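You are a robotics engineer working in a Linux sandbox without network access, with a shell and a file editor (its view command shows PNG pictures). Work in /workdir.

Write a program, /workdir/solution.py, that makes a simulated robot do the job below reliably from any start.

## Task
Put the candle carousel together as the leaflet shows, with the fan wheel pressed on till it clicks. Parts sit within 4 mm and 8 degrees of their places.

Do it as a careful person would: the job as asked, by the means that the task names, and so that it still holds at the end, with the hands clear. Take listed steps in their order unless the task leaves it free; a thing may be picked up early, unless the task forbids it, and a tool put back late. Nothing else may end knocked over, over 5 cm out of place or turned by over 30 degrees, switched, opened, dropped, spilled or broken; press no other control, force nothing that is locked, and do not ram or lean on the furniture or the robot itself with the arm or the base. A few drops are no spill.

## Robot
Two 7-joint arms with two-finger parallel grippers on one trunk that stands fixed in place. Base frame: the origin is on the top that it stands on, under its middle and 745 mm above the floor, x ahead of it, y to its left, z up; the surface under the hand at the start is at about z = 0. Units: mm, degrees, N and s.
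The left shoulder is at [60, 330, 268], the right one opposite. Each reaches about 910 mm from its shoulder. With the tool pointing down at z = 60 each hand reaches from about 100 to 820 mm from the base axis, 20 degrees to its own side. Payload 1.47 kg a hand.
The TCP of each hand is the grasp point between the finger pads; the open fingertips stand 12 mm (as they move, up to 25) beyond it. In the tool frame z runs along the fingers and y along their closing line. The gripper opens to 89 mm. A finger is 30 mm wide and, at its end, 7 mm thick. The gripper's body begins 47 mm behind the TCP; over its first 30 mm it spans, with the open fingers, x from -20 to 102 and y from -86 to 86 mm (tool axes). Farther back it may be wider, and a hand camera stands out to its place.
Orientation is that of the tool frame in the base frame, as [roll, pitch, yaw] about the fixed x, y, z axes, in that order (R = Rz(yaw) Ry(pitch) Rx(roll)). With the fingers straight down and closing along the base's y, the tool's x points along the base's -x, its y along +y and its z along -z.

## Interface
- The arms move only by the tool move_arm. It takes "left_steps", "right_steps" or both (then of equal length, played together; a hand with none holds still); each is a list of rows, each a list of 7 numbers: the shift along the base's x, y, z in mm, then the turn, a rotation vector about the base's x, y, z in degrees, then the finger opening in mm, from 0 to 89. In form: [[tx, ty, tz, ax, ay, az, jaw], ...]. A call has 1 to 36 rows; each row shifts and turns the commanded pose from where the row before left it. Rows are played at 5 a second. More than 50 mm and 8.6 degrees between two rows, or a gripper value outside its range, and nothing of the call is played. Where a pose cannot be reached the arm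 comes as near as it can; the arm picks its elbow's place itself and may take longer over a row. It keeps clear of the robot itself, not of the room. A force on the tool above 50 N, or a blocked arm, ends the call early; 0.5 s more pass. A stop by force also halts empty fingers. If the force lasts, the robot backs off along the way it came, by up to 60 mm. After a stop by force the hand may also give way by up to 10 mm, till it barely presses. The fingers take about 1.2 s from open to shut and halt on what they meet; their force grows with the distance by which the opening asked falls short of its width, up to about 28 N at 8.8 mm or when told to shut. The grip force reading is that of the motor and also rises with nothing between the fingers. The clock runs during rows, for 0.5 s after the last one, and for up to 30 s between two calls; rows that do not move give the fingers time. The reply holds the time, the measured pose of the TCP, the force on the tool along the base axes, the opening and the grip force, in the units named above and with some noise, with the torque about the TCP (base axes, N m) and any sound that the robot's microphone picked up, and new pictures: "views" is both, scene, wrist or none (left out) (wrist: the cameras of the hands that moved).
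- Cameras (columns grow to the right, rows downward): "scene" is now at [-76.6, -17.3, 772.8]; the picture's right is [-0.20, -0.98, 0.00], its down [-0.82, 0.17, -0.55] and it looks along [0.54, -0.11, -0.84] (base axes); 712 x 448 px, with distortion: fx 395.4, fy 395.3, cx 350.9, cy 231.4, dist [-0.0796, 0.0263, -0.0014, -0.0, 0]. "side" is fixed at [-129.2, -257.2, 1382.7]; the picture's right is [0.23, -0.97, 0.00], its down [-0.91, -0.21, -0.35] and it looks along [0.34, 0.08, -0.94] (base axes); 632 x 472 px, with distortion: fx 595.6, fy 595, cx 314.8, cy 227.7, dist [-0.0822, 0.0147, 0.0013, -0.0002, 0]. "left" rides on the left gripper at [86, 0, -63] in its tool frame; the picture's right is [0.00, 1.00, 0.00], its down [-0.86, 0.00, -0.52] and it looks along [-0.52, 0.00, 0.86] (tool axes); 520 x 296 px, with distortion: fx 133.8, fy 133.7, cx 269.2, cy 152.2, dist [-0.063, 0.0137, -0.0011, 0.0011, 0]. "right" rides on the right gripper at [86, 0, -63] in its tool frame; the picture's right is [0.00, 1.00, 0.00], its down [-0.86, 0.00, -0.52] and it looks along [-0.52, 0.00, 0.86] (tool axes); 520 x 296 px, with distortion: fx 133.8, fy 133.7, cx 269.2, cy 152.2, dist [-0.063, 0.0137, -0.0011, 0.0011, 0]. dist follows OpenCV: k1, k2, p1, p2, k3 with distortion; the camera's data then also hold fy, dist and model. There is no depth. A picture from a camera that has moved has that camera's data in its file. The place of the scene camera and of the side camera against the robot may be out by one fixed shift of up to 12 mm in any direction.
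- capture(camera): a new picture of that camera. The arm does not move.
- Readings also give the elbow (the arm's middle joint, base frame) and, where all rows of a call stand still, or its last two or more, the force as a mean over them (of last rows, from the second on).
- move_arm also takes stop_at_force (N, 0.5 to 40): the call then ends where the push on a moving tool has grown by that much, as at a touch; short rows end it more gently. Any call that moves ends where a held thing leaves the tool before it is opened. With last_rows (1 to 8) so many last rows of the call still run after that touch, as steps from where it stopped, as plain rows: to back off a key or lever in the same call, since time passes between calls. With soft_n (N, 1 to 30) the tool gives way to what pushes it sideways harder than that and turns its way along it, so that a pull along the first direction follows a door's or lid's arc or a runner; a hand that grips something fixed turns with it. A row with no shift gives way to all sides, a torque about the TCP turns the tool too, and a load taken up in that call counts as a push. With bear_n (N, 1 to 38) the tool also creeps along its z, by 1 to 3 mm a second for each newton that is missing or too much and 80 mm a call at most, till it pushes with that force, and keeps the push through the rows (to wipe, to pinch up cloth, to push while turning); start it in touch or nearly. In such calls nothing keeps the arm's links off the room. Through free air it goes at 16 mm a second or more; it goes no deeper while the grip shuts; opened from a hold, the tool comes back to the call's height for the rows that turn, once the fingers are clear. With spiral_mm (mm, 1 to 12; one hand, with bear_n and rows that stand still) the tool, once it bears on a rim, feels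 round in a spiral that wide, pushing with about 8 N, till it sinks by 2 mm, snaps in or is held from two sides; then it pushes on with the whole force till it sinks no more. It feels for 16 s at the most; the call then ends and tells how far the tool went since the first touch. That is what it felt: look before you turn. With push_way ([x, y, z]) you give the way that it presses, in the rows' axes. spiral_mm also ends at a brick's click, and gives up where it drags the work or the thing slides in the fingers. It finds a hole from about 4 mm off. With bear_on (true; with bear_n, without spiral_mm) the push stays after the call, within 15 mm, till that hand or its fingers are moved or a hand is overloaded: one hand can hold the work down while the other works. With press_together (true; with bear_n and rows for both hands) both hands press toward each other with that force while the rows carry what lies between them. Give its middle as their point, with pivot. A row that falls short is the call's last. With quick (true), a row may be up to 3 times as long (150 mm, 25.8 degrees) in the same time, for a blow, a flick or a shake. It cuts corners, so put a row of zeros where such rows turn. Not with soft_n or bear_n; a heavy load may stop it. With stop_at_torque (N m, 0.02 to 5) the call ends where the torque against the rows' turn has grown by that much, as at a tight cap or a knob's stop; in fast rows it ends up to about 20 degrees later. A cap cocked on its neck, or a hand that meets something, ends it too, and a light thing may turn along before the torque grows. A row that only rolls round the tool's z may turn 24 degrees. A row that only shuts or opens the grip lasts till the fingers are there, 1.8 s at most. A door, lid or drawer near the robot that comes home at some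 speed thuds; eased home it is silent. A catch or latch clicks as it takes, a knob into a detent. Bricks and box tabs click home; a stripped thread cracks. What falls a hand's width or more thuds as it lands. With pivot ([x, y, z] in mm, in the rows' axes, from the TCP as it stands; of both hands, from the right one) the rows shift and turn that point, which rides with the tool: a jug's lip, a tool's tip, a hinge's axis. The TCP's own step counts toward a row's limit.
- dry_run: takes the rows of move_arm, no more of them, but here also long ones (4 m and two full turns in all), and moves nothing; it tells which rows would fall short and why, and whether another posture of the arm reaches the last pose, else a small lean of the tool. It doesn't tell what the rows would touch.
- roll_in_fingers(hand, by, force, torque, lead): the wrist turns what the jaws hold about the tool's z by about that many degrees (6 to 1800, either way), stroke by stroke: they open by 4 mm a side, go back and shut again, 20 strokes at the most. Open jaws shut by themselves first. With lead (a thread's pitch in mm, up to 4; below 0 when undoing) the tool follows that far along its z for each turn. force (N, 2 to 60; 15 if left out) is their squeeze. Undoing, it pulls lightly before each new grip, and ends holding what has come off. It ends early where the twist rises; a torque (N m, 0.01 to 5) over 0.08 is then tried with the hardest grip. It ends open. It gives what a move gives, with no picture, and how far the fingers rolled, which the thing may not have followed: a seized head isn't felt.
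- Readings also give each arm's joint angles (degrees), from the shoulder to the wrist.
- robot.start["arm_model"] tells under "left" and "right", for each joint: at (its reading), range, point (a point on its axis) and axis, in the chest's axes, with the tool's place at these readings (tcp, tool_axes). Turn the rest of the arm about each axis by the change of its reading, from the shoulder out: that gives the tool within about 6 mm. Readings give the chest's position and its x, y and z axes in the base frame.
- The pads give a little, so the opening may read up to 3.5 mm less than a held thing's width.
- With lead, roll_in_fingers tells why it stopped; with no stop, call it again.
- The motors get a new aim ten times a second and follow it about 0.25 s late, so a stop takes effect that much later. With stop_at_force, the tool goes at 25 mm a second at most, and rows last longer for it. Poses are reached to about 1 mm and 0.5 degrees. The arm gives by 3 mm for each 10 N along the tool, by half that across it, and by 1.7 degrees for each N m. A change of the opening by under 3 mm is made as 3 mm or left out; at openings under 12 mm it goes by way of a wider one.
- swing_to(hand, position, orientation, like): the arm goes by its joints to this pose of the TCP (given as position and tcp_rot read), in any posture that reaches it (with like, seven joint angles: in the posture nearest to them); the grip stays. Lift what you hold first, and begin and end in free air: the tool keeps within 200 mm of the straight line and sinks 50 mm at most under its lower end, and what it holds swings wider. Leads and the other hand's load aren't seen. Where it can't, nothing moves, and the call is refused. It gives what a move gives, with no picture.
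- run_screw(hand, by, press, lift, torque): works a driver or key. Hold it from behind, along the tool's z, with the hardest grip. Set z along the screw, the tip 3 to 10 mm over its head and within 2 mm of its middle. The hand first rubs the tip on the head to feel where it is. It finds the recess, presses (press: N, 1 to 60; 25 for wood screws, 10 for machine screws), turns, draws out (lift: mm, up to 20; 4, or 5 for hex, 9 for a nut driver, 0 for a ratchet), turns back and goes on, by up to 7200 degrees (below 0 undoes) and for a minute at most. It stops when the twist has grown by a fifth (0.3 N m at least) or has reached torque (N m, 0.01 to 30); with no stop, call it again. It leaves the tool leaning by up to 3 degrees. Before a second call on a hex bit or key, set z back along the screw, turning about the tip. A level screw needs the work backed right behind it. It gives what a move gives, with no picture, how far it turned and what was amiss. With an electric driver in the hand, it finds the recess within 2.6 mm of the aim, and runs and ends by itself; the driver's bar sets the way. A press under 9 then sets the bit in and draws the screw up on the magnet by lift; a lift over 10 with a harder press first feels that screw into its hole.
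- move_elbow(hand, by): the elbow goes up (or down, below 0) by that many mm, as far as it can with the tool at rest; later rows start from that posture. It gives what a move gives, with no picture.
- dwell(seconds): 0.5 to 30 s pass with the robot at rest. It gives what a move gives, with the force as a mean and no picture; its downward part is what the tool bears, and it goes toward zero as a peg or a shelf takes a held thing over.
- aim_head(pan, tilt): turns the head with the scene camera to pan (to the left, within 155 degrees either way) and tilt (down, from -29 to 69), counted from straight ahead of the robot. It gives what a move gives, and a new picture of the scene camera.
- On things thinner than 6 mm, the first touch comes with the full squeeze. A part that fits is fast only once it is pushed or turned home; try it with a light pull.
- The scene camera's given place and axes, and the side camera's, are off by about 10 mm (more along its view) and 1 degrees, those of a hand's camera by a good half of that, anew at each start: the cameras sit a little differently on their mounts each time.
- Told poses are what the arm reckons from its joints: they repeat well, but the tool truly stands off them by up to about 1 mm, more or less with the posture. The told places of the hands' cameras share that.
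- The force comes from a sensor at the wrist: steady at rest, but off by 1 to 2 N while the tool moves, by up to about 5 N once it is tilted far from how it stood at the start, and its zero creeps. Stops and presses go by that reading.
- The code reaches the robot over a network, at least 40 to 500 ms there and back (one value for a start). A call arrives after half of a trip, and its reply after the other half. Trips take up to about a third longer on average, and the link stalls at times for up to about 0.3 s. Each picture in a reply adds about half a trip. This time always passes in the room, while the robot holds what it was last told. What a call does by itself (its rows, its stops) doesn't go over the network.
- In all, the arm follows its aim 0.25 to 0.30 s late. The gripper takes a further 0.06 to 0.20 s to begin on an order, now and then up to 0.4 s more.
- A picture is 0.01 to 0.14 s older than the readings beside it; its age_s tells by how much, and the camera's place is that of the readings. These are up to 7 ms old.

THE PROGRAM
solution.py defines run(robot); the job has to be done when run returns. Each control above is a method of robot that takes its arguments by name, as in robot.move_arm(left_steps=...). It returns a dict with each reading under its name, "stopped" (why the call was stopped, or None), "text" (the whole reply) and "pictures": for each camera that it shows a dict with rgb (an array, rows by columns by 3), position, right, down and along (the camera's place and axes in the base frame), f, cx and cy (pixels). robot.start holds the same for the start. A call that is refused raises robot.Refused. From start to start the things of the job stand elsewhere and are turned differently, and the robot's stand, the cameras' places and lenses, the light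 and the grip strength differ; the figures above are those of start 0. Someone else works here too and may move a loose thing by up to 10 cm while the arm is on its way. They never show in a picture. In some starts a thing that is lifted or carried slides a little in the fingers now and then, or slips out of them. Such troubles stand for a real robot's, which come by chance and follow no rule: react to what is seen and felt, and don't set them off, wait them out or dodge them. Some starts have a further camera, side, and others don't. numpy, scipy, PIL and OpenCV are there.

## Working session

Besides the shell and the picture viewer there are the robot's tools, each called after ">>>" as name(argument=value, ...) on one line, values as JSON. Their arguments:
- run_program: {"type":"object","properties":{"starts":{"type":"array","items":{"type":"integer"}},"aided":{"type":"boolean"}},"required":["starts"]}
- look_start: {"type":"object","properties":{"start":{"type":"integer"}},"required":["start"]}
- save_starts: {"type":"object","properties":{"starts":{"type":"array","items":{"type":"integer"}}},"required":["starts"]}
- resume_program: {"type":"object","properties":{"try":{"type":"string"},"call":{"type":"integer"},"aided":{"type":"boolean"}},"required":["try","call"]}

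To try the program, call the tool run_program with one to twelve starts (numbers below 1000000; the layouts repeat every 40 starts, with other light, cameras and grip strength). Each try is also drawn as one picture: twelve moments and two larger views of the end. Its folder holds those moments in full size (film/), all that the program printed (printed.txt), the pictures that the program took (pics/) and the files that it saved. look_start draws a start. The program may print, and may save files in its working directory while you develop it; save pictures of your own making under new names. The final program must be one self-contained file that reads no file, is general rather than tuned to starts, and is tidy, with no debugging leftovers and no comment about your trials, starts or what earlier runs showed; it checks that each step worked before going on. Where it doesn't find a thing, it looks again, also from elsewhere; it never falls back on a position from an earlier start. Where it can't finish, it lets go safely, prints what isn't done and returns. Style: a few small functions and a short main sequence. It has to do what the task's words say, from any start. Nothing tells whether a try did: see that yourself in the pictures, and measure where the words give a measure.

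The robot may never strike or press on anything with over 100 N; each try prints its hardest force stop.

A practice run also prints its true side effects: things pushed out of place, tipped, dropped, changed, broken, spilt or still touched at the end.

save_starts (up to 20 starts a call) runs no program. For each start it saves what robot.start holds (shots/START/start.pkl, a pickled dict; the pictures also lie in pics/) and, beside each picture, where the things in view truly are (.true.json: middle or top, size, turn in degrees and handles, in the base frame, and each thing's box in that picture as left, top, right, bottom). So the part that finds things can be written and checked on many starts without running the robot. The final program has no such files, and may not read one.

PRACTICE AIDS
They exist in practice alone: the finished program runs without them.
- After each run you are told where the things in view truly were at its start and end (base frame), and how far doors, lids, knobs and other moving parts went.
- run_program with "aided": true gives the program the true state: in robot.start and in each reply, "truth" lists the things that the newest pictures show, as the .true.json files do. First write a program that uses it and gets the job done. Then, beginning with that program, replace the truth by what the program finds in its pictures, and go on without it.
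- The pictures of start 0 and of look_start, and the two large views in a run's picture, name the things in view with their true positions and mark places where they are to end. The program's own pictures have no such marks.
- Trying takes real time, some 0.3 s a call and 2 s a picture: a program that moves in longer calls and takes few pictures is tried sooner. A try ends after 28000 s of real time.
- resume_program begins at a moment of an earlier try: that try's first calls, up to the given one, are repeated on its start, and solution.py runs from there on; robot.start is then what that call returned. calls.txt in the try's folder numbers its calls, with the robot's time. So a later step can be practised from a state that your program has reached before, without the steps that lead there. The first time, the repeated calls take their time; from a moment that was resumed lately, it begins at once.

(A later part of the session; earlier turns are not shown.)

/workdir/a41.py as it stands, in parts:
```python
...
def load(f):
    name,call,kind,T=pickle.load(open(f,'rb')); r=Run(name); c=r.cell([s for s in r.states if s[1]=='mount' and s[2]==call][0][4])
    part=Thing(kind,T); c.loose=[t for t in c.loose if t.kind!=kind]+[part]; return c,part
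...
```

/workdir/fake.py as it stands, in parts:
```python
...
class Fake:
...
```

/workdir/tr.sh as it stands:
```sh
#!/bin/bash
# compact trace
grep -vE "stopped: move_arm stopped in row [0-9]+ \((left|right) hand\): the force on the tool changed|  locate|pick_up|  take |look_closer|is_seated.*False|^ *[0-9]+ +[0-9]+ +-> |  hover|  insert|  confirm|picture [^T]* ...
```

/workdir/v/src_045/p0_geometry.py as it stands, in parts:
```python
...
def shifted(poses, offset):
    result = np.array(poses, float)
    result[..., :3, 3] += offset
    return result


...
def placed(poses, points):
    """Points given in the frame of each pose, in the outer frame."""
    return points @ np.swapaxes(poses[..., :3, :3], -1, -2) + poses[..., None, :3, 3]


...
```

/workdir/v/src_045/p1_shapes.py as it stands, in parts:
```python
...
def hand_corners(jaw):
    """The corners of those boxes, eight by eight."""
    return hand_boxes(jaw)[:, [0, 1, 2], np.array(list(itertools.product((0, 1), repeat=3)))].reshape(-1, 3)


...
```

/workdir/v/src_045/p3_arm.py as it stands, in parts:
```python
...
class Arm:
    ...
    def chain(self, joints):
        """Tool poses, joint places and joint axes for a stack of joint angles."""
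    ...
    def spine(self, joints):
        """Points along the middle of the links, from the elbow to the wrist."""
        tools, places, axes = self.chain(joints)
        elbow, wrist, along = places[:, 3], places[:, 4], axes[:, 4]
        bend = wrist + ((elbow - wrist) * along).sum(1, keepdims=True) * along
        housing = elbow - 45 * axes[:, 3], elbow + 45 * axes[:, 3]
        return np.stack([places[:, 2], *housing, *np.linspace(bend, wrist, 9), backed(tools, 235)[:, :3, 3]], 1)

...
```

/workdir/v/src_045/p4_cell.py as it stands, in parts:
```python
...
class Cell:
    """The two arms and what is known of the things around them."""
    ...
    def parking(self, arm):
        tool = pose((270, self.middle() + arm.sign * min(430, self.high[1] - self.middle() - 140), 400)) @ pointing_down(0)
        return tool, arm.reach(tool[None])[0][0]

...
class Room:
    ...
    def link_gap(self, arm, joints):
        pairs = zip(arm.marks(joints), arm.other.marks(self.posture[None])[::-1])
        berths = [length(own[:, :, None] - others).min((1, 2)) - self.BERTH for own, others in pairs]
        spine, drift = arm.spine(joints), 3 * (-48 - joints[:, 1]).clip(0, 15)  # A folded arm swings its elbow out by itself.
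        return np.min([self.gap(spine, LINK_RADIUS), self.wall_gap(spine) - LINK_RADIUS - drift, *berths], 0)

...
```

>>> save_starts(starts=[500,501,502,503,504,505,506,507,508,509,510,511,512,513,514,515,516,517,518,519])

```text
shots/500: start.pkl, pics/000_scene.true.json, pics/000_right.true.json, pics/000_left.true.json, pics/000_side.true.json
shots/501: start.pkl, pics/000_scene.true.json, pics/000_right.true.json, pics/000_left.true.json, pics/000_side.true.json
shots/502: start.pkl, pics/000_scene.true.json, pics/000_right.true.json, pics/000_left.true.json, pics/000_side.true.json
shots/503: start.pkl, pics/000_scene.true.json, pics/000_right.true.json, pics/000_left.true.json, pics/000_side.true.json
shots/504: start.pkl, pics/000_scene.true.json, pics/000_right.true.json, pics/000_left.true.json, pics/000_side.true.json
shots/505: start.pkl, pics/000_scene.true.json, pics/000_right.true.json, pics/000_left.true.json, pics/000_side.true.json
shots/506: start.pkl, pics/000_scene.true.json, pics/000_right.true.json, pics/000_left.true.json, pics/000_side.true.json
shots/507: start.pkl, pics/000_scene.true.json, pics/000_right.true.json, pics/000_left.true.json, pics/000_side.true.json
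shots/508: start.pkl, pics/000_scene.true.json, pics/000_right.true.json, pics/000_left.true.json, pics/000_side.true.json
shots/509: start.pkl, pics/000_scene.true.json, pics/000_right.true.json, pics/000_left.true.json, pics/000_side.true.json
shots/510: start.pkl, pics/000_scene.true.json, pics/000_right.true.json, pics/000_left.true.json, pics/000_side.true.json
shots/511: start.pkl, pics/000_scene.true.json, pics/000_right.true.json, pics/000_left.true.json, pics/000_side.true.json
shots/512: start.pkl, pics/000_scene.true.json, pics/000_right.true.json, pics/000_left.true.json, pics/000_side.true.json
shots/513: start.pkl, pics/000_scene.true.json, pics/000_right.true.json, pics/000_left.true.json, pics/000_side.true.json
shots/514: start.pkl, pics/000_scene.true.json, pics/000_right.true.json, pics/000_left.true.json, pics/000_side.true.json
shots/515: start.pkl, pics/000_scene.true.json, pics/000_right.true.json, pics/000_left.true.json, pics/000_side.true.json
shots/516: start.pkl, pics/000_scene.true.json, pics/000_right.true.json, pics/000_left.true.json, pics/000_side.true.json
shots/517: start.pkl, pics/000_scene.true.json, pics/000_right.true.json, pics/000_left.true.json, pics/000_side.true.json
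shots/518: start.pkl, pics/000_scene.true.json, pics/000_right.true.json, pics/000_left.true.json, pics/000_side.true.json
shots/519: start.pkl, pics/000_scene.true.json, pics/000_right.true.json, pics/000_left.true.json, pics/000_side.true.json
```

>>> save_starts(starts=[520,521,522,523,524,525,526,527,528,529,530,531,532,533,534,535,536,537,538,539])

```text
shots/520: start.pkl, pics/000_scene.true.json, pics/000_right.true.json, pics/000_left.true.json, pics/000_side.true.json
shots/521: start.pkl, pics/000_scene.true.json, pics/000_right.true.json, pics/000_left.true.json, pics/000_side.true.json
shots/522: start.pkl, pics/000_scene.true.json, pics/000_right.true.json, pics/000_left.true.json, pics/000_side.true.json
shots/523: start.pkl, pics/000_scene.true.json, pics/000_right.true.json, pics/000_left.true.json, pics/000_side.true.json
shots/524: start.pkl, pics/000_scene.true.json, pics/000_right.true.json, pics/000_left.true.json, pics/000_side.true.json
shots/525: start.pkl, pics/000_scene.true.json, pics/000_right.true.json, pics/000_left.true.json, pics/000_side.true.json
shots/526: start.pkl, pics/000_scene.true.json, pics/000_right.true.json, pics/000_left.true.json, pics/000_side.true.json
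shots/527: start.pkl, pics/000_scene.true.json, pics/000_right.true.json, pics/000_left.true.json, pics/000_side.true.json
shots/528: start.pkl, pics/000_scene.true.json, pics/000_right.true.json, pics/000_left.true.json, pics/000_side.true.json
shots/529: start.pkl, pics/000_scene.true.json, pics/000_right.true.json, pics/000_left.true.json, pics/000_side.true.json
shots/530: start.pkl, pics/000_scene.true.json, pics/000_right.true.json, pics/000_left.true.json, pics/000_side.true.json
shots/531: start.pkl, pics/000_scene.true.json, pics/000_right.true.json, pics/000_left.true.json, pics/000_side.true.json
shots/532: start.pkl, pics/000_scene.true.json, pics/000_right.true.json, pics/000_left.true.json, pics/000_side.true.json
shots/533: start.pkl, pics/000_scene.true.json, pics/000_right.true.json, pics/000_left.true.json, pics/000_side.true.json
shots/534: start.pkl, pics/000_scene.true.json, pics/000_right.true.json, pics/000_left.true.json, pics/000_side.true.json
shots/535: start.pkl, pics/000_scene.true.json, pics/000_right.true.json, pics/000_left.true.json, pics/000_side.true.json
shots/536: start.pkl, pics/000_scene.true.json, pics/000_right.true.json, pics/000_left.true.json, pics/000_side.true.json
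shots/537: start.pkl, pics/000_scene.true.json, pics/000_right.true.json, pics/000_left.true.json, pics/000_side.true.json
shots/538: start.pkl, pics/000_scene.true.json, pics/000_right.true.json, pics/000_left.true.json, pics/000_side.true.json
shots/539: start.pkl, pics/000_scene.true.json, pics/000_right.true.json, pics/000_left.true.json, pics/000_side.true.json
```

>>> save_starts(starts=[540,541,542,543,544,545,546,547,548,549,550,551,552,553,554,555,556,557,558,559])

```text
shots/540: start.pkl, pics/000_scene.true.json, pics/000_right.true.json, pics/000_left.true.json, pics/000_side.true.json
shots/541: start.pkl, pics/000_scene.true.json, pics/000_right.true.json, pics/000_left.true.json, pics/000_side.true.json
shots/542: start.pkl, pics/000_scene.true.json, pics/000_right.true.json, pics/000_left.true.json, pics/000_side.true.json
shots/543: start.pkl, pics/000_scene.true.json, pics/000_right.true.json, pics/000_left.true.json, pics/000_side.true.json
shots/544: start.pkl, pics/000_scene.true.json, pics/000_right.true.json, pics/000_left.true.json, pics/000_side.true.json
shots/545: start.pkl, pics/000_scene.true.json, pics/000_right.true.json, pics/000_left.true.json, pics/000_side.true.json
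shots/546: start.pkl, pics/000_scene.true.json, pics/000_right.true.json, pics/000_left.true.json, pics/000_side.true.json
shots/547: start.pkl, pics/000_scene.true.json, pics/000_right.true.json, pics/000_left.true.json, pics/000_side.true.json
shots/548: start.pkl, pics/000_scene.true.json, pics/000_right.true.json, pics/000_left.true.json, pics/000_side.true.json
shots/549: start.pkl, pics/000_scene.true.json, pics/000_right.true.json, pics/000_left.true.json, pics/000_side.true.json
shots/550: start.pkl, pics/000_scene.true.json, pics/000_right.true.json, pics/000_left.true.json, pics/000_side.true.json
shots/551: start.pkl, pics/000_scene.true.json, pics/000_right.true.json, pics/000_left.true.json, pics/000_side.true.json
shots/552: start.pkl, pics/000_scene.true.json, pics/000_right.true.json, pics/000_left.true.json, pics/000_side.true.json
shots/553: start.pkl, pics/000_scene.true.json, pics/000_right.true.json, pics/000_left.true.json, pics/000_side.true.json
shots/554: start.pkl, pics/000_scene.true.json, pics/000_right.true.json, pics/000_left.true.json, pics/000_side.true.json
shots/555: start.pkl, pics/000_scene.true.json, pics/000_right.true.json, pics/000_left.true.json, pics/000_side.true.json
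shots/556: start.pkl, pics/000_scene.true.json, pics/000_right.true.json, pics/000_left.true.json, pics/000_side.true.json
shots/557: start.pkl, pics/000_scene.true.json, pics/000_right.true.json, pics/000_left.true.json, pics/000_side.true.json
shots/558: start.pkl, pics/000_scene.true.json, pics/000_right.true.json, pics/000_left.true.json, pics/000_side.true.json
shots/559: start.pkl, pics/000_scene.true.json, pics/000_right.true.json, pics/000_left.true.json, pics/000_side.true.json
```

>>> save_starts(starts=[560,561,562,563,564,565,566,567,568,569,570,571,572,573,574,575,576,577,578,579])

```text
shots/560: start.pkl, pics/000_scene.true.json, pics/000_right.true.json, pics/000_left.true.json, pics/000_side.true.json
shots/561: start.pkl, pics/000_scene.true.json, pics/000_right.true.json, pics/000_left.true.json, pics/000_side.true.json
shots/562: start.pkl, pics/000_scene.true.json, pics/000_right.true.json, pics/000_left.true.json, pics/000_side.true.json
shots/563: start.pkl, pics/000_scene.true.json, pics/000_right.true.json, pics/000_left.true.json, pics/000_side.true.json
shots/564: start.pkl, pics/000_scene.true.json, pics/000_right.true.json, pics/000_left.true.json, pics/000_side.true.json
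shots/565: start.pkl, pics/000_scene.true.json, pics/000_right.true.json, pics/000_left.true.json, pics/000_side.true.json
shots/566: start.pkl, pics/000_scene.true.json, pics/000_right.true.json, pics/000_left.true.json, pics/000_side.true.json
shots/567: start.pkl, pics/000_scene.true.json, pics/000_right.true.json, pics/000_left.true.json, pics/000_side.true.json
shots/568: start.pkl, pics/000_scene.true.json, pics/000_right.true.json, pics/000_left.true.json, pics/000_side.true.json
shots/569: start.pkl, pics/000_scene.true.json, pics/000_right.true.json, pics/000_left.true.json, pics/000_side.true.json
shots/570: start.pkl, pics/000_scene.true.json, pics/000_right.true.json, pics/000_left.true.json, pics/000_side.true.json
shots/571: start.pkl, pics/000_scene.true.json, pics/000_right.true.json, pics/000_left.true.json, pics/000_side.true.json
shots/572: start.pkl, pics/000_scene.true.json, pics/000_right.true.json, pics/000_left.true.json, pics/000_side.true.json
shots/573: start.pkl, pics/000_scene.true.json, pics/000_right.true.json, pics/000_left.true.json, pics/000_side.true.json
shots/574: start.pkl, pics/000_scene.true.json, pics/000_right.true.json, pics/000_left.true.json, pics/000_side.true.json
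shots/575: start.pkl, pics/000_scene.true.json, pics/000_right.true.json, pics/000_left.true.json, pics/000_side.true.json
shots/576: start.pkl, pics/000_scene.true.json, pics/000_right.true.json, pics/000_left.true.json, pics/000_side.true.json
shots/577: start.pkl, pics/000_scene.true.json, pics/000_right.true.json, pics/000_left.true.json, pics/000_side.true.json
shots/578: start.pkl, pics/000_scene.true.json, pics/000_right.true.json, pics/000_left.true.json, pics/000_side.true.json
shots/579: start.pkl, pics/000_scene.true.json, pics/000_right.true.json, pics/000_left.true.json, pics/000_side.true.json
```

>>> save_starts(starts=[580,581,582,583,584,585,586,587,588,589,590,591,592,593,594,595,596,597,598,599])

```text
shots/580: start.pkl, pics/000_scene.true.json, pics/000_right.true.json, pics/000_left.true.json, pics/000_side.true.json
shots/581: start.pkl, pics/000_scene.true.json, pics/000_right.true.json, pics/000_left.true.json, pics/000_side.true.json
shots/582: start.pkl, pics/000_scene.true.json, pics/000_right.true.json, pics/000_left.true.json, pics/000_side.true.json
shots/583: start.pkl, pics/000_scene.true.json, pics/000_right.true.json, pics/000_left.true.json, pics/000_side.true.json
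shots/584: start.pkl, pics/000_scene.true.json, pics/000_right.true.json, pics/000_left.true.json, pics/000_side.true.json
shots/585: start.pkl, pics/000_scene.true.json, pics/000_right.true.json, pics/000_left.true.json, pics/000_side.true.json
shots/586: start.pkl, pics/000_scene.true.json, pics/000_right.true.json, pics/000_left.true.json, pics/000_side.true.json
shots/587: start.pkl, pics/000_scene.true.json, pics/000_right.true.json, pics/000_left.true.json, pics/000_side.true.json
shots/588: start.pkl, pics/000_scene.true.json, pics/000_right.true.json, pics/000_left.true.json, pics/000_side.true.json
shots/589: start.pkl, pics/000_scene.true.json, pics/000_right.true.json, pics/000_left.true.json, pics/000_side.true.json
shots/590: start.pkl, pics/000_scene.true.json, pics/000_right.true.json, pics/000_left.true.json, pics/000_side.true.json
shots/591: start.pkl, pics/000_scene.true.json, pics/000_right.true.json, pics/000_left.true.json, pics/000_side.true.json
shots/592: start.pkl, pics/000_scene.true.json, pics/000_right.true.json, pics/000_left.true.json, pics/000_side.true.json
shots/593: start.pkl, pics/000_scene.true.json, pics/000_right.true.json, pics/000_left.true.json, pics/000_side.true.json
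shots/594: start.pkl, pics/000_scene.true.json, pics/000_right.true.json, pics/000_left.true.json, pics/000_side.true.json
shots/595: start.pkl, pics/000_scene.true.json, pics/000_right.true.json, pics/000_left.true.json, pics/000_side.true.json
shots/596: start.pkl, pics/000_scene.true.json, pics/000_right.true.json, pics/000_left.true.json, pics/000_side.true.json
shots/597: start.pkl, pics/000_scene.true.json, pics/000_right.true.json, pics/000_left.true.json, pics/000_side.true.json
shots/598: start.pkl, pics/000_scene.true.json, pics/000_right.true.json, pics/000_left.true.json, pics/000_side.true.json
shots/599: start.pkl, pics/000_scene.true.json, pics/000_right.true.json, pics/000_left.true.json, pics/000_side.true.json
```

```bash
cd /workdir; cat src/p6_look.py
```

```text
# ---------------------------------------------------------------- looking

def overview(cell, jitter=0, height=250):
    """Pictures of the whole table from this height, or from higher up where something is in the way."""
    half, pictures = cell.high[1] - cell.middle(), []
    for arm in cell.arms:
        room = cell.room(arm)
        for x, y in ((260, .1), (440, .1), (440, .41), (260, .41), (260, .72), (440, .72)):
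            tool = pose((x, cell.middle() + arm.sign * y * half, height)) @ pointing_down(-90 * arm.sign)
            tool = nudged(tool, jitter * CHANCE.uniform(-1, 1, 6) * [60, 20, 0, 0, 0, 50])
            tools = raised(tool + np.zeros((6, 1, 1)), np.arange(0, 180, 30)[:, None])
            try:
                go(cell, arm, tools[room.hand_gap(tools, 89).argmax()])
                arm.set_jaw(89)
                pictures.append(arm.picture())
            except Trouble as trouble:
                print('A view is left out:', trouble)
    if not pictures:
        raise Trouble('no hand gets a view of the table')
    return pictures


def calibrate(cell, arm, base, pictures):
    """Find out how a hand camera truly sits, from close pictures of the base. Returns the base."""
    pictures = [picture for picture in pictures if picture.arm is arm]
    for x, y, z, yaw, tilt in ((0, 0, 105, -100, 0), (0, 0, 105, -40, 0), (0, 0, 105, 50, 0), (-40, 60, 135, -50, 25)):
        above = pose((*base.pose[:2, 3] + [x, arm.sign * y], 230)) @ pointing_down(arm.sign * yaw, tilt)
        go(cell, arm, above)
        arm.glide(raised(above, z - 230), pace=5, stop_at_force=5)
        pictures.append(arm.picture())
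        arm.glide(above)
    views = cell.views(pictures, base)
    where, _ = fit(base.shape, base.pose, views, (16, 12, 8, 6), UPRIGHT / [3, 3, 1, 1, 1, 3000], calibrate=True)
    where = examine('base', where, views).pose
    return Thing('base', *fit(base.shape, where, views, (4, 3, 3, 2, 2, 1.5, 1.5, 1.5), UPRIGHT, calibrate=True))


def find_furniture(cell, kind, pictures):
    views = cell.views(pictures)
    poses = search(kind, views, (100, cell.low[1], 0), (*cell.high[:2], 30))
    return max((examine(kind, where, views) for where in poses[:2]), key=lambda thing: thing.sure)


def find_parts(cell, pictures):
    """Find all the parts that are not yet in their places. Those by the base come first, before the carousel overhangs them."""
    kinds = collections.Counter(KIT) - collections.Counter(thing.kind for thing in cell.built)
    cell.loose = find(kinds.elements(), pictures, cell.fixed + cell.built, cell.table, *cell.over_table(140))
    cell.loose.sort(key=lambda part: length(part.middle() - cell.part('base').middle()))


def survey(cell):
    """Get to know the table, the cameras, the furniture and the parts."""
    for arm in cell.arms:
        unfold(cell, arm)
    for jitter in (0, 1, 1):
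        pictures = overview(cell, jitter)
        cell.table = find_table(pictures)
        base = find_furniture(cell, 'base', pictures)
        bases = [calibrate(cell, arm, base, pictures) for arm in cell.arms]
        if min(each.sure for each in bases) > .3 and apart(bases[0].pose, bases[1].pose) < 5:
            break
    else:
        raise Trouble('the base is not found')
    cell.table = find_table(pictures)
    cell.set_walls(*np.sort(cell.table[:, :2], 0)[2], np.sort(cell.table[:, 1])[1])
    cell.built.append(bases[0])
    for kind in ('rack', 'tray', 'leaflet'):
        cell.fixed.append(find_furniture(cell, kind, pictures))
    cell.fixed.append(Thing('stand', cell.fixed[-1].pose))
    find_parts(cell, pictures)


def vantages(arm, room, spots, distance, liked):
    """Poses for a close look at some spots: the tools, their postures, their costs and their directions from there."""
    middle = (spots.min(0) + spots.max(0)) / 2
    yaw, tilt, far = np.array(list(itertools.product(range(0, 360, 20), (liked, liked + 20, liked + 40), (1, 1.35, 1.9)))).T
    retreats = pose(np.outer(far * distance, (.276, 0, -.961)) - EYE)
    tools = pose(middle) @ pointing_down(yaw + CHANCE.uniform(0, 20), tilt) @ retreats
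    eyes = placed(tools, EYE[None])
    rays = spots + unit(eyes - spots) * np.arange(12, 140, 4)[:, None, None, None]
    hidden = (room.tree.query(rays, distance_upper_bound=3)[0] < 3).any(0).mean(1)
    joints, strain = arm.reach(tools)
    folded = (-45 - joints[:, 1]).clip(0) + (joints[:, 3] - 160).clip(0)
    costs = 3 * far + 6 * hidden + (tilt - liked) / 40 + strain / 20 + folded / 5
    return tools, joints, np.where(room.arm_gap(arm, tools, joints) > 20, costs, np.inf), unit(eyes[:, 0] - middle)


def visit(cell, arm, tools, joints, costs):
    """Travel to the cheapest of these poses that there is a way to. Returns its number, or None."""
    for best in np.argsort(costs)[:min(5, np.isfinite(costs).sum())]:
        try:
            travel(cell, arm, tools[best], joints[best])
            return best
        except NoWay:
            continue
    return None


def close_ups(cell, part, count=2):
    """Pictures of a part from nearby and from different sides, as far as there is room."""
    arm = cell.nearer_arm(part.middle())
    park(cell, arm.other)
    spots = CHANCE.choice(part.points(), 30)
    tools, joints, costs, sides = vantages(arm, cell.room(arm), spots, 1.2 * part.shape.radius + 105, -30)
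    pictures = []
    while len(pictures) < count and (best := visit(cell, arm, tools, joints, costs)) is not None:
        pictures.append(arm.picture())
        costs = costs + 6 * (1 - angle(sides, sides[best]) / 70).clip(0)
    return pictures


def watchers(cell, arm, mouth, seated):
    """Bring the other hand's camera beside a seat, out of the way of the work. Returns the arms that see the seat."""
    points = arm.held.points()
    spots = [CHANCE.choice(points[points[:, 2] < points[:, 2].min() + height], 12) for height in (15, 45)]
    spots = np.concatenate([*spots, mouth + CHANCE.normal((0, 0, 3), (3, 3, 0), (12, 3))])
    tools, joints, costs, sides = vantages(arm.other, cell.room(arm.other, parked=False), spots, 150, -45)
    for tool in (seated, backed(seated, arm.grip.standoff)):
        swept = Room(arm.body(arm.joints) + (tool - arm.tool)[:3, 3], posture=arm.joints)
        costs[swept.arm_gap(arm.other, tools, joints) < 18] = np.inf
    placed_well = visit(cell, arm.other, tools, joints, costs - 4 * abs(sides @ arm.tool[:3, 1])) is not None
    return [arm, arm.other] if placed_well else [arm]


def levelled(part, views):
    """The part set upright, if the views agree with that."""
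    if angle(part.pose[:3, 2], UP) < 15:
        upright = nudged(part.pose @ pose(part.shape.middle), np.r_[0, 0, 0, np.degrees(np.cross(part.pose[:3, 2], UP))])
        where, score = fit(part.shape, upright @ pose(-part.shape.middle), views, (2, 1.5, 1.5), (30, 30, 30, .01, .01, 30))
        if score > fit(part.shape, part.pose, views, (1.5,))[1] - .04:
            part.pose = where
    return part


def look_closer(cell, part):
    """Measure a loose part from close by, or find it round about. Returns None if it is not to be seen."""
    for _ in range(3):
        pictures, aim = close_ups(cell, part), part.middle()
        if not pictures:
            break
        cell.loose.remove(part)
        views, kinds = cell.views(pictures), wanted(cell, part.kind)
        offers = [levelled(examine(kind, part.pose, views), views) for kind in kinds]
        if seats_under(cell, offers[0]):
            cell.loose.append(offers[0])
            return offers[0]
        if max(offer.sure for offer in offers) < .55:
            low, high = np.clip([aim * FLAT - 140, aim + 140], *cell.over_table(aim[2] + 80))
            offers += [levelled(offer, views) for offer in find(kinds, pictures, cell.things(), cell.table, low, high)]
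        part = max(offers, key=lambda offer: offer.sure)
        if part.sure < .35:
            return None
        cell.loose.append(part)
        if length(part.middle() - aim) < 25:
            return part
    return None


def wanted(cell, kind):
    """This kind, and the one that may be taken for it while that is still loose."""
    return [kind] + [twin for twin in TWINS if kind in TWINS and twin != kind and all(thing.kind != twin for thing in cell.built)]


def candidates(cell, kind):
    """What may be a part of this kind: the known parts, then those and the faint traces that new looks over the table show."""
    for height in (None, 250, 180):
        traces = []
        if height:
            pictures = overview(cell, 1, height)
            find_parts(cell, pictures)
            traces = search(kind, cell.views(pictures), *cell.over_table(140))
            traces = traces[length((traces - cell.part('base').pose)[:, :2, 3]) > 130][:3]
        yield from [thing for each in wanted(cell, kind) for thing in cell.loose if thing.kind == each]
        for where in traces:
            cell.loose.append(Thing(kind, where))
            yield cell.loose[-1]


def locate(cell, kind):
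    """A loose part of this kind, well measured."""
    for candidate in candidates(cell, kind):
        part = look_closer(cell, candidate)
        if part and part.kind == kind:
            return part
    raise Trouble(f'no {kind} is to be seen')


def move_carousel(cell, reference, measured):
    """Shift all that is built with one of its parts, and turn what turns with that part."""
    step = step_between(reference.pose, measured)
    about = pose(reference.pose[:3, 3])
    for thing in cell.built:
        spin = step[5] * ((thing.kind in SPINNING) == (reference.kind in SPINNING))
        thing.pose = shifted(about @ turn('z', spin) @ inverse(about) @ thing.pose, step[:3] * FLAT)


def track(cell, kind, pictures):
    """Measure where the carousel stands and how it is turned, by one of its parts."""
    reference = cell.part(kind)
    views = cell.views(pictures, reference)
    spins = np.array([0, -10, 10, -22, 22, -45, 45] if kind in SPINNING else [0])
    slack = UPRIGHT / [6, 6, 1, 1, 1, 6]
    fits = [fit(reference.shape, reference.pose @ turn('z', spin), views, (6, 4, 3, 2, 2, 1.5), slack) for spin in spins]
    where, score = fits[np.argmax([score for _, score in fits] - abs(spins) / 2000)]
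    if score > .25:
        move_carousel(cell, reference, where)
    elif kind != 'base':
        track(cell, 'base', pictures)
    else:
        centre = reference.pose[:3, 3]
        base = examine('base', search('base', views, centre - (200, 200, 0), centre + (200, 200, 30))[0], views)
        if base.sure > .4:
            choices = base.pose @ turn('z', [0, 120, 240])
            move_carousel(cell, reference, choices[angle(choices[:, :3, 0], reference.pose[:3, 0]).argmin()])


def register(cell, picture, thing, spot):
    """Correct a picture's place, so that it shows a thing round a spot just where it is taken to be. Returns how well it does."""
    views = cell.views([picture], thing)
    where, score = fit(thing.shape, thing.pose, views, (3, 2, 1.5, 1.5), (2, 2, .01, .01, .01, .01), near=spot)
    picture.told, picture.tool = shifted([picture.told, picture.tool], thing.pose[:3, 3] - where[:3, 3])
    return score


def measure_held(cell, arm, pictures):
    """Measure how the part sits in the fingers. Only a second camera can tell whether it has slid or tipped."""
    part, axes = arm.held, arm.tool[:3, :3]
    views = [view for view in cell.views(pictures, part) if view.outline(part.shape, part.pose)]
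    if len(views) < 2:
        slips, slack = [part.pose], (.5, 1, .1, .1, .1, .1)
    else:
        pad, slack = arm.tool @ pose((0, 0, 15)), (3, 2, 3, .7, 2, .7)
        tips = pad @ turn('y', [0, -7, 7, -15, 15, -28, 28]) @ inverse(pad)
        slips = [tip @ raised(part.pose, -slide) for slide in (0, 5, 10) for tip in tips]
    if views:
        poses = np.array([fit(part.shape, slip, views, (4, 3, 2, 2, 1.5), slack, axes)[0] for slip in slips])
        scores = np.array([[fit(part.shape, where, [view], (1.5,))[1] for view in views] for where in poses])
        merits = scores.mean(1) + .15 * contrast(views, poses, part.shape.probes(300, 8))
        best = np.argmax(merits + .06 * (np.arange(len(poses)) == 0))
        if scores[best].max() > .2:
            arm.hold(part, poses[best])
```

```bash
cd /workdir; export OMP_NUM_THREADS=1; cat > a51.py <<'E'
import glob
from fake import *
rows=[]
for n in sorted(int(x.split('/')[1]) for x in glob.glob('shots/*/start.pkl')):
    c=Cell(Fake(n))
    out=[n]
    odd=False
    for arm in c.arms:
        tool,park_q=c.parking(arm)
        up=shifted(arm.tool,(-40,0,360-arm.tool[2,3]))
        way=np.linspace(arm.joints,park_q,30)
        T,pl,_=arm.chain(way); sp=arm.spine(way)
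        hc=placed(T,hand_corners(89))
        room=c.room(arm,parked=False)
        wy=(arm.sign*sp[...,1]).max(1)+60
        out+=[np.round(arm.joints).astype(int),'wall %d/%d hand %d z %d/%d x %d gap %d'%(wy.max(),wy[0],(arm.sign*hc[...,1]).max(),hc[...,2].min(),hc[0,:,2].min(),hc[...,0].max(),room.link_gap(arm,way).min())]
        q=arm.joints
        odd|= (abs(q[2])>40 if arm.sign>0 else (abs(q[2])>75 or q[1]<-58 or q[1]>0 or abs(q[0])>90))
        arm.joints=park_q; arm.tool=tool
    if odd or n<6: print(*out)
print(c.arms[0].limits)
c=Cell(Fake(259)); a=c.arms[0]; print(a.spine(np.array([[-66.2,60.4,141.2,119.1,-35.9,110.9,-63.1]]))[0][:4])
print(np.sort([pickle.load(open(f'v/th{n}.pkl','rb'))[1][:,1].max() for n in range(40) if os.path.exists(f'v/th{n}.pkl')]))
E
python a51.py
```

```text
0 [  26    7   13   94   -2   79 -141] wall 441/376 hand 437 z 304/304 x 524 gap 35 [-57 -36  34 133  20  79 148] wall 574/462 hand 607 z 277/277 x 443 gap 35
1 [  32   17   14   97   -4   66 -133] wall 441/342 hand 437 z 205/205 x 548 gap 35 [-63 -23  31 127  12  73 142] wall 574/563 hand 621 z 269/269 x 454 gap 35
2 [  52   -9  -23  117   -4   72 -149] wall 482/439 hand 437 z 271/271 x 504 gap 7 [  68  -35  -51  129  -28   77 -150] wall 575/575 hand 607 z 256/256 x 491 gap 35
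3 [  32   -7   -3  116    0   70 -151] wall 456/421 hand 437 z 265/265 x 506 gap 33 [  77  -38  -43  121  -25   88 -139] wall 574/574 hand 607 z 325/325 x 467 gap 35
4 [  31    8    8   88   -1   84 -140] wall 445/371 hand 437 z 333/333 x 523 gap 35 [-59 -35  36 126  20  83 150] wall 574/453 hand 607 z 305/305 x 457 gap 35
5 [  23    5   14  106   -1   69 -142] wall 439/383 hand 437 z 247/247 x 526 gap 35 [  71  -55  -38  129  -31   98 -138] wall 639/639 hand 607 z 325/325 x 409 gap 0
6 [  43  -16   -6  118   -2   79 -142] wall 474/450 hand 437 z 312/312 x 459 gap 15 [  93  -43  -55  116  -34   92 -134] wall 600/596 hand 607 z 318/318 x 491 gap 35
13 [   5   24   33   85  -13   74 -141] wall 424/384 hand 437 z 239/239 x 618 gap 35 [-93 -74  45 125  48 113 126] wall 575/389 hand 607 z 308/308 x 433 gap -27
259 [-35  54 114 104 -49 100 -98] wall 525/525 hand 437 z 179/309 x 498 gap -35 [-59 -27  41 127  18  75 154] wall 574/453 hand 607 z 268/268 x 491 gap 35
574 [  28    8   12   99   -2   73 -140] wall 441/371 hand 437 z 264/264 x 530 gap 35 [-93 -16  76 118  17  67 156] wall 574/474 hand 607 z 228/228 x 565 gap 35
[[-175.  -80. -175.   -3. -175.    5. -175.]
 [ 175.  118.  175.  181.  175.  178.  175.]]
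[[162.8 563.3 412.8]
 [147.  532.9 473. ]
 [222.4 530.1 424. ]
 [224.2 562.5 507.4]]
[520. 520. 520. 520. 565. 570. 570. 570. 570. 570.]
```

```bash
cd /workdir; cat src/p7_work.py
```

```text
# ---------------------------------------------------------------- handling

def take(cell, arm, part, choice):
    """Shut the fingers on a part, after a last look at it."""
    grip, tool, planned = choice.grip, choice.frame @ choice.grip.tool, part.pose
    arm.set_jaw(min(arm.jaw, grip.width + TAKING))
    travel(cell, arm, backed(tool, grip.standoff), choice.joints)
    arm.set_jaw(grip.width + TAKING)
    pictures, slack = [arm.picture()], (4, 4, .3, .3, .3, 3)
    if arm.other.held:
        pictures, slack = pictures + [arm.other.picture()], (4, 4, 4, 6, 6, 6)
        measure_held(cell, arm.other, pictures)
    where, score = fit(part.shape, part.pose, cell.views(pictures, part), (5, 4, 3, 2, 2, 1.5), slack)
    if score < .2 or length(step_between(planned, where) * [1, 1, 1, .6, .6, .6]) > 10:
        raise Trouble(f'the {part.kind} is not where it was')
    tool = where @ inverse(planned) @ tool
    arm.approach(backed(tool, grip.standoff - 22))
    arm.glide(tool, pace=3, stop_at_force=5)
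    if apart(arm.tool, tool) < 3.5:
        arm.set_jaw(0)
    if arm.jaw or not -5 < arm.width - grip.width < 5:
        width = arm.width
        arm.set_jaw(grip.width + TAKING)
        arm.glide(backed(tool, grip.standoff), pace=10)
        raise Trouble(f'the fingers missed the {part.kind}: they stood at {width:.0f} mm')
    arm.grip = grip._replace(width=max(arm.width, grip.width - 1.5))
    arm.hold(part, tool @ inverse(grip.tool))


def let_go(arm):
    """Open the fingers and draw them off the part."""
    arm.held = None
    arm.set_jaw(arm.grip.width + LEAVING + 1)
    arm.glide(backed(arm.aim, arm.grip.standoff), pace=10)


def ways_into_the_open(cell, part):
    """Shifts along the table that take a part away from the things beside it, the best first."""
    points, around = CHANCE.choice(part.points(), 150), np.concatenate([thing.points() for thing in cell.things(part)])
    plan = Room(around[around[:, 2] > points[:, 2].min() + 4] * FLAT, (120, cell.low[1], -np.inf), cell.high)
    shifts = np.concatenate([ring(distance, 0, range(0, 360, 15))[:, :3, 3] for distance in range(40, 250, 40)])
    shifts = shifts @ cell.part('rack').pose[:3, :3].T
    gaps = plan.gap((points * FLAT + np.linspace(0, shifts, 25)[:, :, None])[..., None, :])
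    merits = gaps.mean(2) + gaps.min(2) - 200 * np.maximum.accumulate((gaps < 3).mean(2))
    gains = merits[-1] - merits[0] - length(shifts) / 10
    return shifts[np.argsort(-gains)[:min(20, (gains > 0).sum())]]


def pushes(arm, room, part, shift, count=4000):
    """Poses with one fingertip just behind a part, for pushing it by this shift: the tools, their postures and their costs."""
    way, own, quarters = unit(shift), Room(part.points()), CHANCE.integers(4, size=count)
    tips = CHANCE.choice(part.points(), count) - 16 * way - 3 * UP + CHANCE.uniform(-12, 12, (count, 3)) * FLAT
    fingers = pose(tips, CHANCE.normal(0, 15, (count, 3)) * FLAT) @ pointing_down(bearing(way) + 90 * quarters)
    tools = fingers @ pose((0, CHANCE.choice([-1, 1]) * (PUSHING / 2 + 3), -tip_reach(PUSHING)))
    costs = abs(np.cross(tips - part.middle(), way)[:, 2]) / 8 - quarters % 2
    behind = (placed(tools, hand_corners(PUSHING))[..., 2].min(1) > 2) & (own.hand_gap(tools, PUSHING) > 3)
    bites = sum(own.hand_gap(shifted(tools[behind], 12 * way + height * UP), PUSHING) == 0 for height in (2.5, 5, 8))
    tools, costs = tools[behind][bites > 0], (costs[behind] - bites)[bites > 0]
    if not len(tools):
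        return [], [], []
    joints, strain = arm.reach(tools)
    last, end_strain = arm.follow(shifted(tools, shift), joints, 10)
    gaps = [room.hand_gap(shifted(tools, done), PUSHING) for done in np.linspace(0, shift, int(length(shift) / 25) + 2)]
    gaps += [room.hand_gap(shifted(tools, end + height * UP), PUSHING) - 3 for end in (0, shift) for height in (18, 35)]
    gaps = np.min([*gaps, room.link_gap(arm, joints), room.link_gap(arm, last)], 0)
    return tools, joints, np.where(gaps > 1.5, costs + (strain + end_strain) / 40 - gaps.clip(0, 6) / 2, np.inf)


def push(arm, part, tool, shift):
    """Lower a finger behind a part, push the part along, and lift the finger."""
    if arm.glide(tool, pace=3, stop_at_force=4):
        arm.glide(raised(tool, 35), pace=10)
        return
    arm.glide(shifted(tool, shift), pace=5, stop_at_force=6)
    part.pose = shifted(part.pose, (arm.tool - tool)[:3, 3] * FLAT)
    arm.glide(shifted(arm.aim, 35 * UP - 4 * unit(shift)), pace=10)


def shove(cell, part):
    """Push a part that is hemmed in into the open. One that stands upright is left alone at first."""
    arm = cell.nearer_arm(part.middle())
    if angle(part.pose[:3, 2], UP) < 20 and len(arm.setbacks) < 2:
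        return
    for shift in ways_into_the_open(cell, part):
        tools, joints, costs = pushes(arm, cell.room(arm, part), part, shift)
        if min(costs, default=np.inf) < 2:
            park(cell, arm.other)
            arm.set_jaw(PUSHING)
            if (best := visit(cell, arm, raised(tools, 35), joints, costs)) is not None:
                return push(arm, part, tools[best], shift)


def pick_up(cell, part, step):
    try:
        choice, arm = plan_pick(cell, part, step)
        park(cell, arm.other)
        take(cell, arm, part, choice)
    except Trouble:
        shove(cell, part)
        raise
    if arm.glide(raised(arm.aim, LIFT), pace=4, stop_at_force=12):
        let_go(arm)
        raise Trouble(f'the {part.kind} is stuck')


def random_frames(arm, tilts, low, high, count=3000):
    """Poses of a held part with the tool in a box, tilted toward the other arm's side."""
    heading, tilt, yaw = CHANCE.uniform((-130, tilts[0], 0), (-50, tilts[1], 360), (count, 3)).T
    tools = pose(CHANCE.uniform(low, high, (count, 3))) @ turn('z', arm.sign * heading) @ turn('y', -tilt) @ pointing_down(yaw)
    return tools @ inverse(arm.grip.tool)


def meetings(cell, giver, choice):
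    """Places for the hands to meet, off the carousel: the giver's poses and postures, their costs, and the taker's choices."""
    taker, part = giver.other, giver.held
    frames = random_frames(giver, (10, 95), (170, cell.middle() - 330, 170), (480, cell.middle() + 330, 340))
    turns = choice.frame[CHANCE.choice(len(choice.frame), len(frames))]
    gives, takes = frames @ giver.grip.tool, frames @ turns @ choice.grip.tool
    near = (1 - length(frames[:, :2, 3] - cell.part('base').pose[:2, 3]) / 220).clip(0)
    shared = 2 * near + frames[:, 2, 3] / 200 + taker.sign * takes[:, 1, 2]
    leans = (angle(gives[:, :3, 2], -UP) / 45) ** 2 + (angle(takes[:, :3, 2], -UP) / 45) ** 2
    best = np.argsort(shared + leans)[:250]
    best = best[np.argsort(shared[best] + leans[best] + (giver.reach(gives[best])[1] + taker.reach(takes[best])[1]) / 20)[:36]]
    giving, postures = Station(giver, cell.room(giver), frames[best], LEAVING, LIFT).rate(giver.grip)
    taking, joints = Station(taker, cell.room(taker), (frames @ turns)[best], TAKING, LIFT).rate(choice.grip)
    crowded = cell.room(giver).gap(placed(frames[best], part.shape.skin[::5])) < 30
    choices = [choice._replace(frame=frame, joints=posture) for frame, posture in zip((frames @ turns)[best], joints)]
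    return gives[best], postures, shared[best] + giving + taking + 9 * crowded, choices


def hand_over(cell, giver, step):
    """Pass the part to the other hand, which takes it so that it can be seated. If it cannot, the part is laid down."""
    taker, part = giver.other, giver.held
    choice = Relay(cell, taker, step).best(giver.grip)
    if choice.grip is None:
        put_down(cell, giver)
        raise Trouble(f'the other hand cannot take the {part.kind}')
    park(cell, taker)
    tools, postures, costs, choices = meetings(cell, giver, choice)
    meeting = visit(cell, giver, tools, postures, costs)
    if meeting is None:
        raise Trouble('there is no place for the hands to meet')
    take(cell, taker, part, choices[meeting])
    let_go(giver)
    park(cell, giver)


def put_down(cell, arm):
    """Lay the held part on its side on a free spot of the table, or lower it where it is if there is none."""
    shape, room = arm.held.shape, cell.room(arm)
    frames = random_frames(arm, (-45, 45), (130, cell.low[1] + 170, 0), (500, cell.high[1] - 170, 0))
    frames[:, 2, 3] += 2 - placed(frames, shape.corners[::3])[..., 2].min(1)
    middles = placed(frames, shape.middle[None])[:, 0]
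    dislike = middles[:, 2] / 10 - 3 * abs(frames[:, 2, 1]) + (shape.radius + 60 - room.tree.query(middles)[0]).clip(0) / 10
    costs, joints = Station(arm, room, frames, LEAVING, LIFT, lambda tools: dislike).rate(arm.grip)
    attempt(park, cell, arm.other)
    visit(cell, arm, raised(frames @ arm.grip.tool, LIFT), joints, costs)
    arm.glide(raised(arm.aim, -lowest(arm, arm.aim) - 5), pace=2.5, stop_at_force=4)
    let_go(arm)


# ---------------------------------------------------------------- seating

def pecks(tool):
    """Offsets at which to feel for a hole, the likeliest first. The hand's camera is least sure along its own view."""
    grid = np.array([(1.8 * (i + j % 2 / 2), 1.5 * j, 0) for i in range(-4, 5) for j in range(-2, 3)])
    return placed(turn('z', bearing(tool[:3, 1]) + 90), grid[np.argsort(length(grid * (1, 1.7, 0)))])


def hover(cell, arm, step):
    """Bring the held part over a free seat. Returns the seat and the arms that see it, or None if the grip will not do."""
    for _ in range(4):
        choice = seat_station(cell, arm, step, arm.held).best(arm.grip)
        if choice.cost > 9:
            return None
        seated = choice.frame @ arm.grip.tool
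        go(cell, arm, raised(seated, step.depth + HOVER), choice.joints)
        arms = watchers(cell, arm, raised(choice.frame, step.depth)[:3, 3], seated)
        seat = sight(cell, arms, step, choice.frame)
        if length(step_between(raised(seat, step.depth + HOVER), arm.held.pose)) < 8:
            return seat, arms
    raise Trouble(f'the {step.kind} does not come to rest over its seat')


def sight(cell, arms, step, seat):
    """Measure the first arm's part against its seat. Returns the seat."""
    pictures, parent = [arm.picture() for arm in arms], cell.part(step.parent)
    seat = inverse(parent.pose) @ seat
    track(cell, step.parent, pictures)
    seat = parent.pose @ seat
    if max([register(cell, picture, parent, raised(seat, step.depth)[:3, 3]) for picture in pictures]) < .22:
        raise Trouble(f'the {step.parent} is not seen in its place')
    measure_held(cell, arms[0], pictures)
    return seat


def lower(arm, seat, depth):
    """Lower the held part till it rests; once it is in, give way to the hole. Returns its height over the seat."""
    part = arm.held
    arm.glide(raised(arm.aim, seat[2, 3] - 3 - part.pose[2, 3]), pace=1, stop_at_force=3)
    height = part.pose[2, 3] - seat[2, 3]
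    if height > depth + 1.5:  # It has met the rim early, so it sits lower in the fingers than was thought.
        arm.hold(part, raised(part.pose, depth - height))
    elif 1.5 < height < depth - 1:
        arm.play(np.zeros((12, 6)), bear_n=5, soft_n=1.5, push_way=[0, 0, -1])
    return part.pose[2, 3] - seat[2, 3]


def feel_peg(arm, seat, depth):
    """A vane looks much the same either way up. If its peg points down, it touches the hub beside the socket."""
    beside = seat @ pose((6, 0, 0)) @ arm.grip.tool
    arm.approach(raised(beside, depth + HOVER - 6))
    touched = arm.glide(raised(beside, 3), pace=1.5, stop_at_force=3)
    arm.glide(raised(beside, depth + HOVER - 6), pace=10)
    if not touched:
        arm.hold(arm.held, arm.held.pose @ pose((0, 0, 32), (180, 0, 0)))
        raise Trouble('the vane is upside down')


def insert(cell, arms, step, seat):
    """Feel the held part into its seat, with a new look whenever some pecks have failed."""
    arm = arms[0]
    for count in (1, 7, 23):
        clearance = HOVER - 6
        for offset in pecks(arm.tool)[:count]:
            arm.approach(shifted(seat, offset + (step.depth + clearance) * UP) @ arm.grip.tool)
            height, clearance = lower(arm, seat, step.depth), 4
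            if height < min(step.depth / 2 - 1, 4):
                return
            arm.glide(raised(arm.aim, step.depth + clearance - height), pace=10)
        arm.glide(raised(seat, step.depth + HOVER) @ arm.grip.tool)
        seat = sight(cell, arms, step, seat)
    raise Trouble(f'the {step.kind} does not go in')


def is_seated(cell, part):
    """Count a part as built if it sits in one of its seats."""
    for seat in seats_under(cell, part):
        cell.loose.remove(part)
        cell.built.append(Thing(part.kind, seat))
        return True
    return False


def confirm(cell, arms, step, part):
    """Look at a part that was just let go. If it is not clearly seated, it is the next to get a closer look."""
    pictures = [arm.picture() for arm in arms]
    track(cell, step.parent, pictures)
    cell.loose.remove(part)
    views = cell.views(pictures)
    seen = levelled(examine(part.kind, part.pose, views), views)
    cell.loose.insert(0, seen)
    if not (len(arms) > 1 and is_seated(cell, seen)):
        cell.loose[0] = part


def mount(cell, step):
    """One go at putting a part into its place, from wherever the last go has left things."""
    if not cell.holder():
        part = locate(cell, step.kind)
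        if is_seated(cell, part):
            return
        pick_up(cell, part, step)
    for _ in range(3):
        arm, part = cell.holder(), cell.holder().held
        if ready := hover(cell, arm, step):
            seat, arms = ready
            if step.kind == 'vane':
                feel_peg(arm, seat, step.depth)
            insert(cell, arms, step, seat)
            let_go(arm)
            return confirm(cell, arms, step, part)
        hand_over(cell, arm, step)
    raise Trouble(f'no hand can seat the {step.kind}')


def press_wheel(cell):
    """Press on the hub with shut fingers until the wheel clicks."""
    arm = cell.nearer_arm(cell.part('wheel').middle())
    on_hub = pointing_down(-90 * arm.sign) @ pose((0, 0, -tip_reach(0)))
    go(cell, arm, shifted(on_hub, cell.part('wheel').pose[:3, 3] + 40 * UP))
    arm.set_jaw(0)
    track(cell, 'wheel', [arm.picture()])
    hub = shifted(on_hub, cell.part('wheel').pose[:3, 3])
    arm.approach(raised(hub, 8))
    arm.rest()
    zero, clicks = arm.force, arm.clicks
    arm.glide(raised(hub, -5), pace=1.5, stop_at_force=4)
    for _ in range(30):
        if arm.clicks > clicks or (arm.force - zero)[2] > 38:
            break
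        drift = .6 * step_between(arm.tool, hub)[:2]
        arm.play([[*drift, -1.5, 0, 0, 0], np.zeros(6), np.zeros(6)])
    arm.glide(raised(hub, 15), pace=3)
    arm.glide(raised(hub, 50))
    if arm.clicks == clicks:
        raise Trouble('the wheel did not click')


# ---------------------------------------------------------------- the job

def clear_ground(cell):
    """Move the finial away if it is where the vanes would leave no room to grip it. Lying, it needs more room."""
    def overhung(part):
        return length((part.middle() - cell.part('base').middle())[:2]) < 165 - 43 * part.pose[2, 2]

    if not cell.holder() and any(part.kind in TWINS and overhung(part) for part in cell.loose):
        if overhung(finial := locate(cell, 'finial')):
            pick_up(cell, finial, STEPS[-1])
    if cell.holder():
        put_down(cell, cell.holder())


def look_over(cell):
    """Look at the finished carousel. A vane that is not seen in its seat counts as loose again."""
    pictures = close_ups(cell, cell.part('wheel'))
    if not pictures:
        raise Trouble('no hand gets a last view of the carousel')
    track(cell, 'wheel', pictures)
    for vane in [thing for thing in cell.built if thing.kind == 'vane']:
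        if fit(vane.shape, vane.pose, cell.views(pictures, vane), (3, 2, 1.5), (1, 1, 1, 2, 2, 4))[1] < .2:
            cell.built.remove(vane)
            cell.loose.insert(0, vane)


def assemble(cell, step):
    """Do one step of the leaflet. A part that keeps giving trouble is put down and taken anew."""
    if step.kind == 'vane':
        attempt(clear_ground, cell, tries=5)
    troubles = 0
    for _ in range(2 * len(step.seats) + 16):
        if not free_seats(cell, step):
            return step.kind != 'wheel' or attempt(press_wheel, cell, tries=3)
        worked = attempt(mount, cell, step)
        for arm in cell.arms:
            arm.setbacks = [] if worked else arm.setbacks + [arm.goal]
        troubles = troubles + 1 if cell.holder() else 0
        if troubles > 2:
            attempt(put_down, cell, cell.holder())
    return False


def build(cell, steps):
    """Do the steps in their order. Returns those that are not done."""
    return list(itertools.dropwhile(lambda step: assemble(cell, step), steps))


def run(robot):
    cell = Cell(robot)
    undone = build(cell, STEPS) if attempt(survey, cell) else STEPS
    if not undone:
        attempt(look_over, cell)
        undone = build(cell, STEPS[-2:])
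    if cell.holder():
        attempt(put_down, cell, cell.holder())
    for arm in cell.arms:
        attempt(park, cell, arm)
    print('Not done: ' + ', '.join(step.kind for step in undone) if undone else 'The carousel is complete.')
```

```bash
cd /workdir; cat tv.sh; ./tv.sh 046_start257 "mount finial" | head -70 | cut -c1-200; grep -i finial runs/046_start257/printed.txt | sort | uniq -c
```

```text
#!/bin/bash
# very compact trace from a pattern on
./tr.sh $1 | sed -n "/$2/,\$p" | grep -vE "fit register|watchers [LR] [LR]|carousel by|!! (mount|locate|close_ups|take|hand_over|hover|sight) |picture" | sed -E 's/^ ([0-9]+) [0-9]+/\1/; s/measure_held/mh/; s/TRUTH/T/' | awk '/lower->/{printf "%s ",$NF; next} /mh [LR] ->/{printf "mh%s ",$NF; next} {print}' | cut -c1-125
786 mount finial
795 seen finial[422.7 305.3 7.7 -87.6 8.2 -1.6] s0.73
795 plan -> cost 2.1 w17 tip[-6.7 0. 32. ] z[-1. 0. 0.] lean 2 L
800 fit take [0.2 0. 0. 0. 0. 0.5] 0.48
803 hold L w17.3 [-0. 0.2 0. 98.2 0.6 0.3] 
804 hand_over L finial
804 put_down L
810 mount finial
818 seen finial[435.1 407.6 7.4 43.1 -86.4 -15.2] s0.86
818 plan -> cost 6.9 w16 tip[5.4 0. 1. ] z[1. 0. 0.] lean 3 L
823 fit take [0. 0.2 0. 0. 0. 0. ] 0.56
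826 hold L w15.7 [0.1 0.2 0. -177.6 0.7 0.3] 
827 hand_over L finial
834 hold L w15.7 [0.7 0.1 0. 0. 0.4 0.1] 
mh-> 834 fit take [0.1 0.1 0.3 -1. 0.4 0.5] 0.44
837 hold R w17.6 [-1.1 0.3 0.2 0.9 1.3 15. ] 
846 hold R w17.6 [-0.2 0.3 0.1 0. -7. 0. ] 
mh-> 8.38 852 hold R w17.6 [-0.1 0.6 0.1 0. 0.2 0. ] 
mh-> 8.43 0.61 861 seen finial[311.3 -58.5 213.6 -176.6 18.4 39. ] s0.56
861 mount finial
870 seen finial[304.4 -60.9 169.9 2.4 7.4 40.8] s0.29
870 find finial vane-> 
903 find_parts 
903 find vane-> 
933 find_parts 
933 find vane-> 
940 seen finial[412.2 40.5 65. 91.2 -52.2 -120.1] s-0.69
940 find finial vane-> finial[279.8 4.6 31.6 -46. 12.3 -24.3] s0.28
940 seen finial[279.8 4.6 31.6 -46. 12.3 -24.3] s0.28
940 mount finial
971 find_parts 
971 find vane-> 
1000 1317 find_parts 
1000 1320 find vane-> finial[272.6 -61.5 70.7 0.3 4.9 45.5] s0.31
1007 1327 seen finial[271.8 -51. 66.4 0. 0. 45.2] s-0.60
1007 1328 find finial vane-> 
1016 1334 seen finial[152.8 -14.2 89.8 0. 0. -8.1] s-1.21
1016 1335 find finial vane-> 
1025 1340 seen finial[497.2 115.7 9.1 96.8 -9.4 -32.1] s-0.28
1025 1341 find finial vane-> 
1033 1347 seen finial[135.9 18. 79.4 -56.7 -20.3 -173.1] s-1.26
1033 1348 find finial vane-> 
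1033 1348 mount finial
1061 1366 find_parts 
1061 1369 find vane-> finial[262.1 -62.4 47.8 -2. 7.9 -5.8] s0.40
1070 1378 seen finial[263.2 -49.1 42.9 0.1 0. -2.5] s-0.02
1070 1379 find finial vane-> 
1102 1402 find_parts 
1102 1405 find vane-> finial[242.9 -70.3 122.2 162.4 30.4 159.9] s0.35
1109 1413 seen finial[275.3 -64.1 81.4 -18.1 30.8 159.7] s-0.69
1109 1414 find finial vane-> 
1109 1414 mount finial
1139 1438 find_parts 
1139 1440 find vane-> 
1167 1466 find_parts 
1167 1468 find vane-> 
1167 1469 mount finial
1196 1492 find_parts 
1196 1495 find vane-> 
1226 1520 find_parts 
1226 1523 find vane-> 
1226 1524 mount finial
1254 1549 find_parts 
1254 1552 find vane-> 
1263 1560 seen finial[457.2 94.7 3.9 -85.2 30. 117.8] s-0.24
1263 1561 find finial vane-> 
1294 1586 find_parts 
1294 1588 find vane-> finial[260.1 -66.3 101.1 -14.8 22.1 153.7] s0.58
1302 1596 seen finial[267.3 -64. 103.5 -18. 25.8 152.3] s-0.85
1302 1597 find finial vane-> finial[313.4 -78.8 198.1 -99.5 -76.6 17.7] s0.26
      1 Not done: finial
     13 Trouble: no finial is to be seen
      2 Trouble: the other hand cannot take the finial
```

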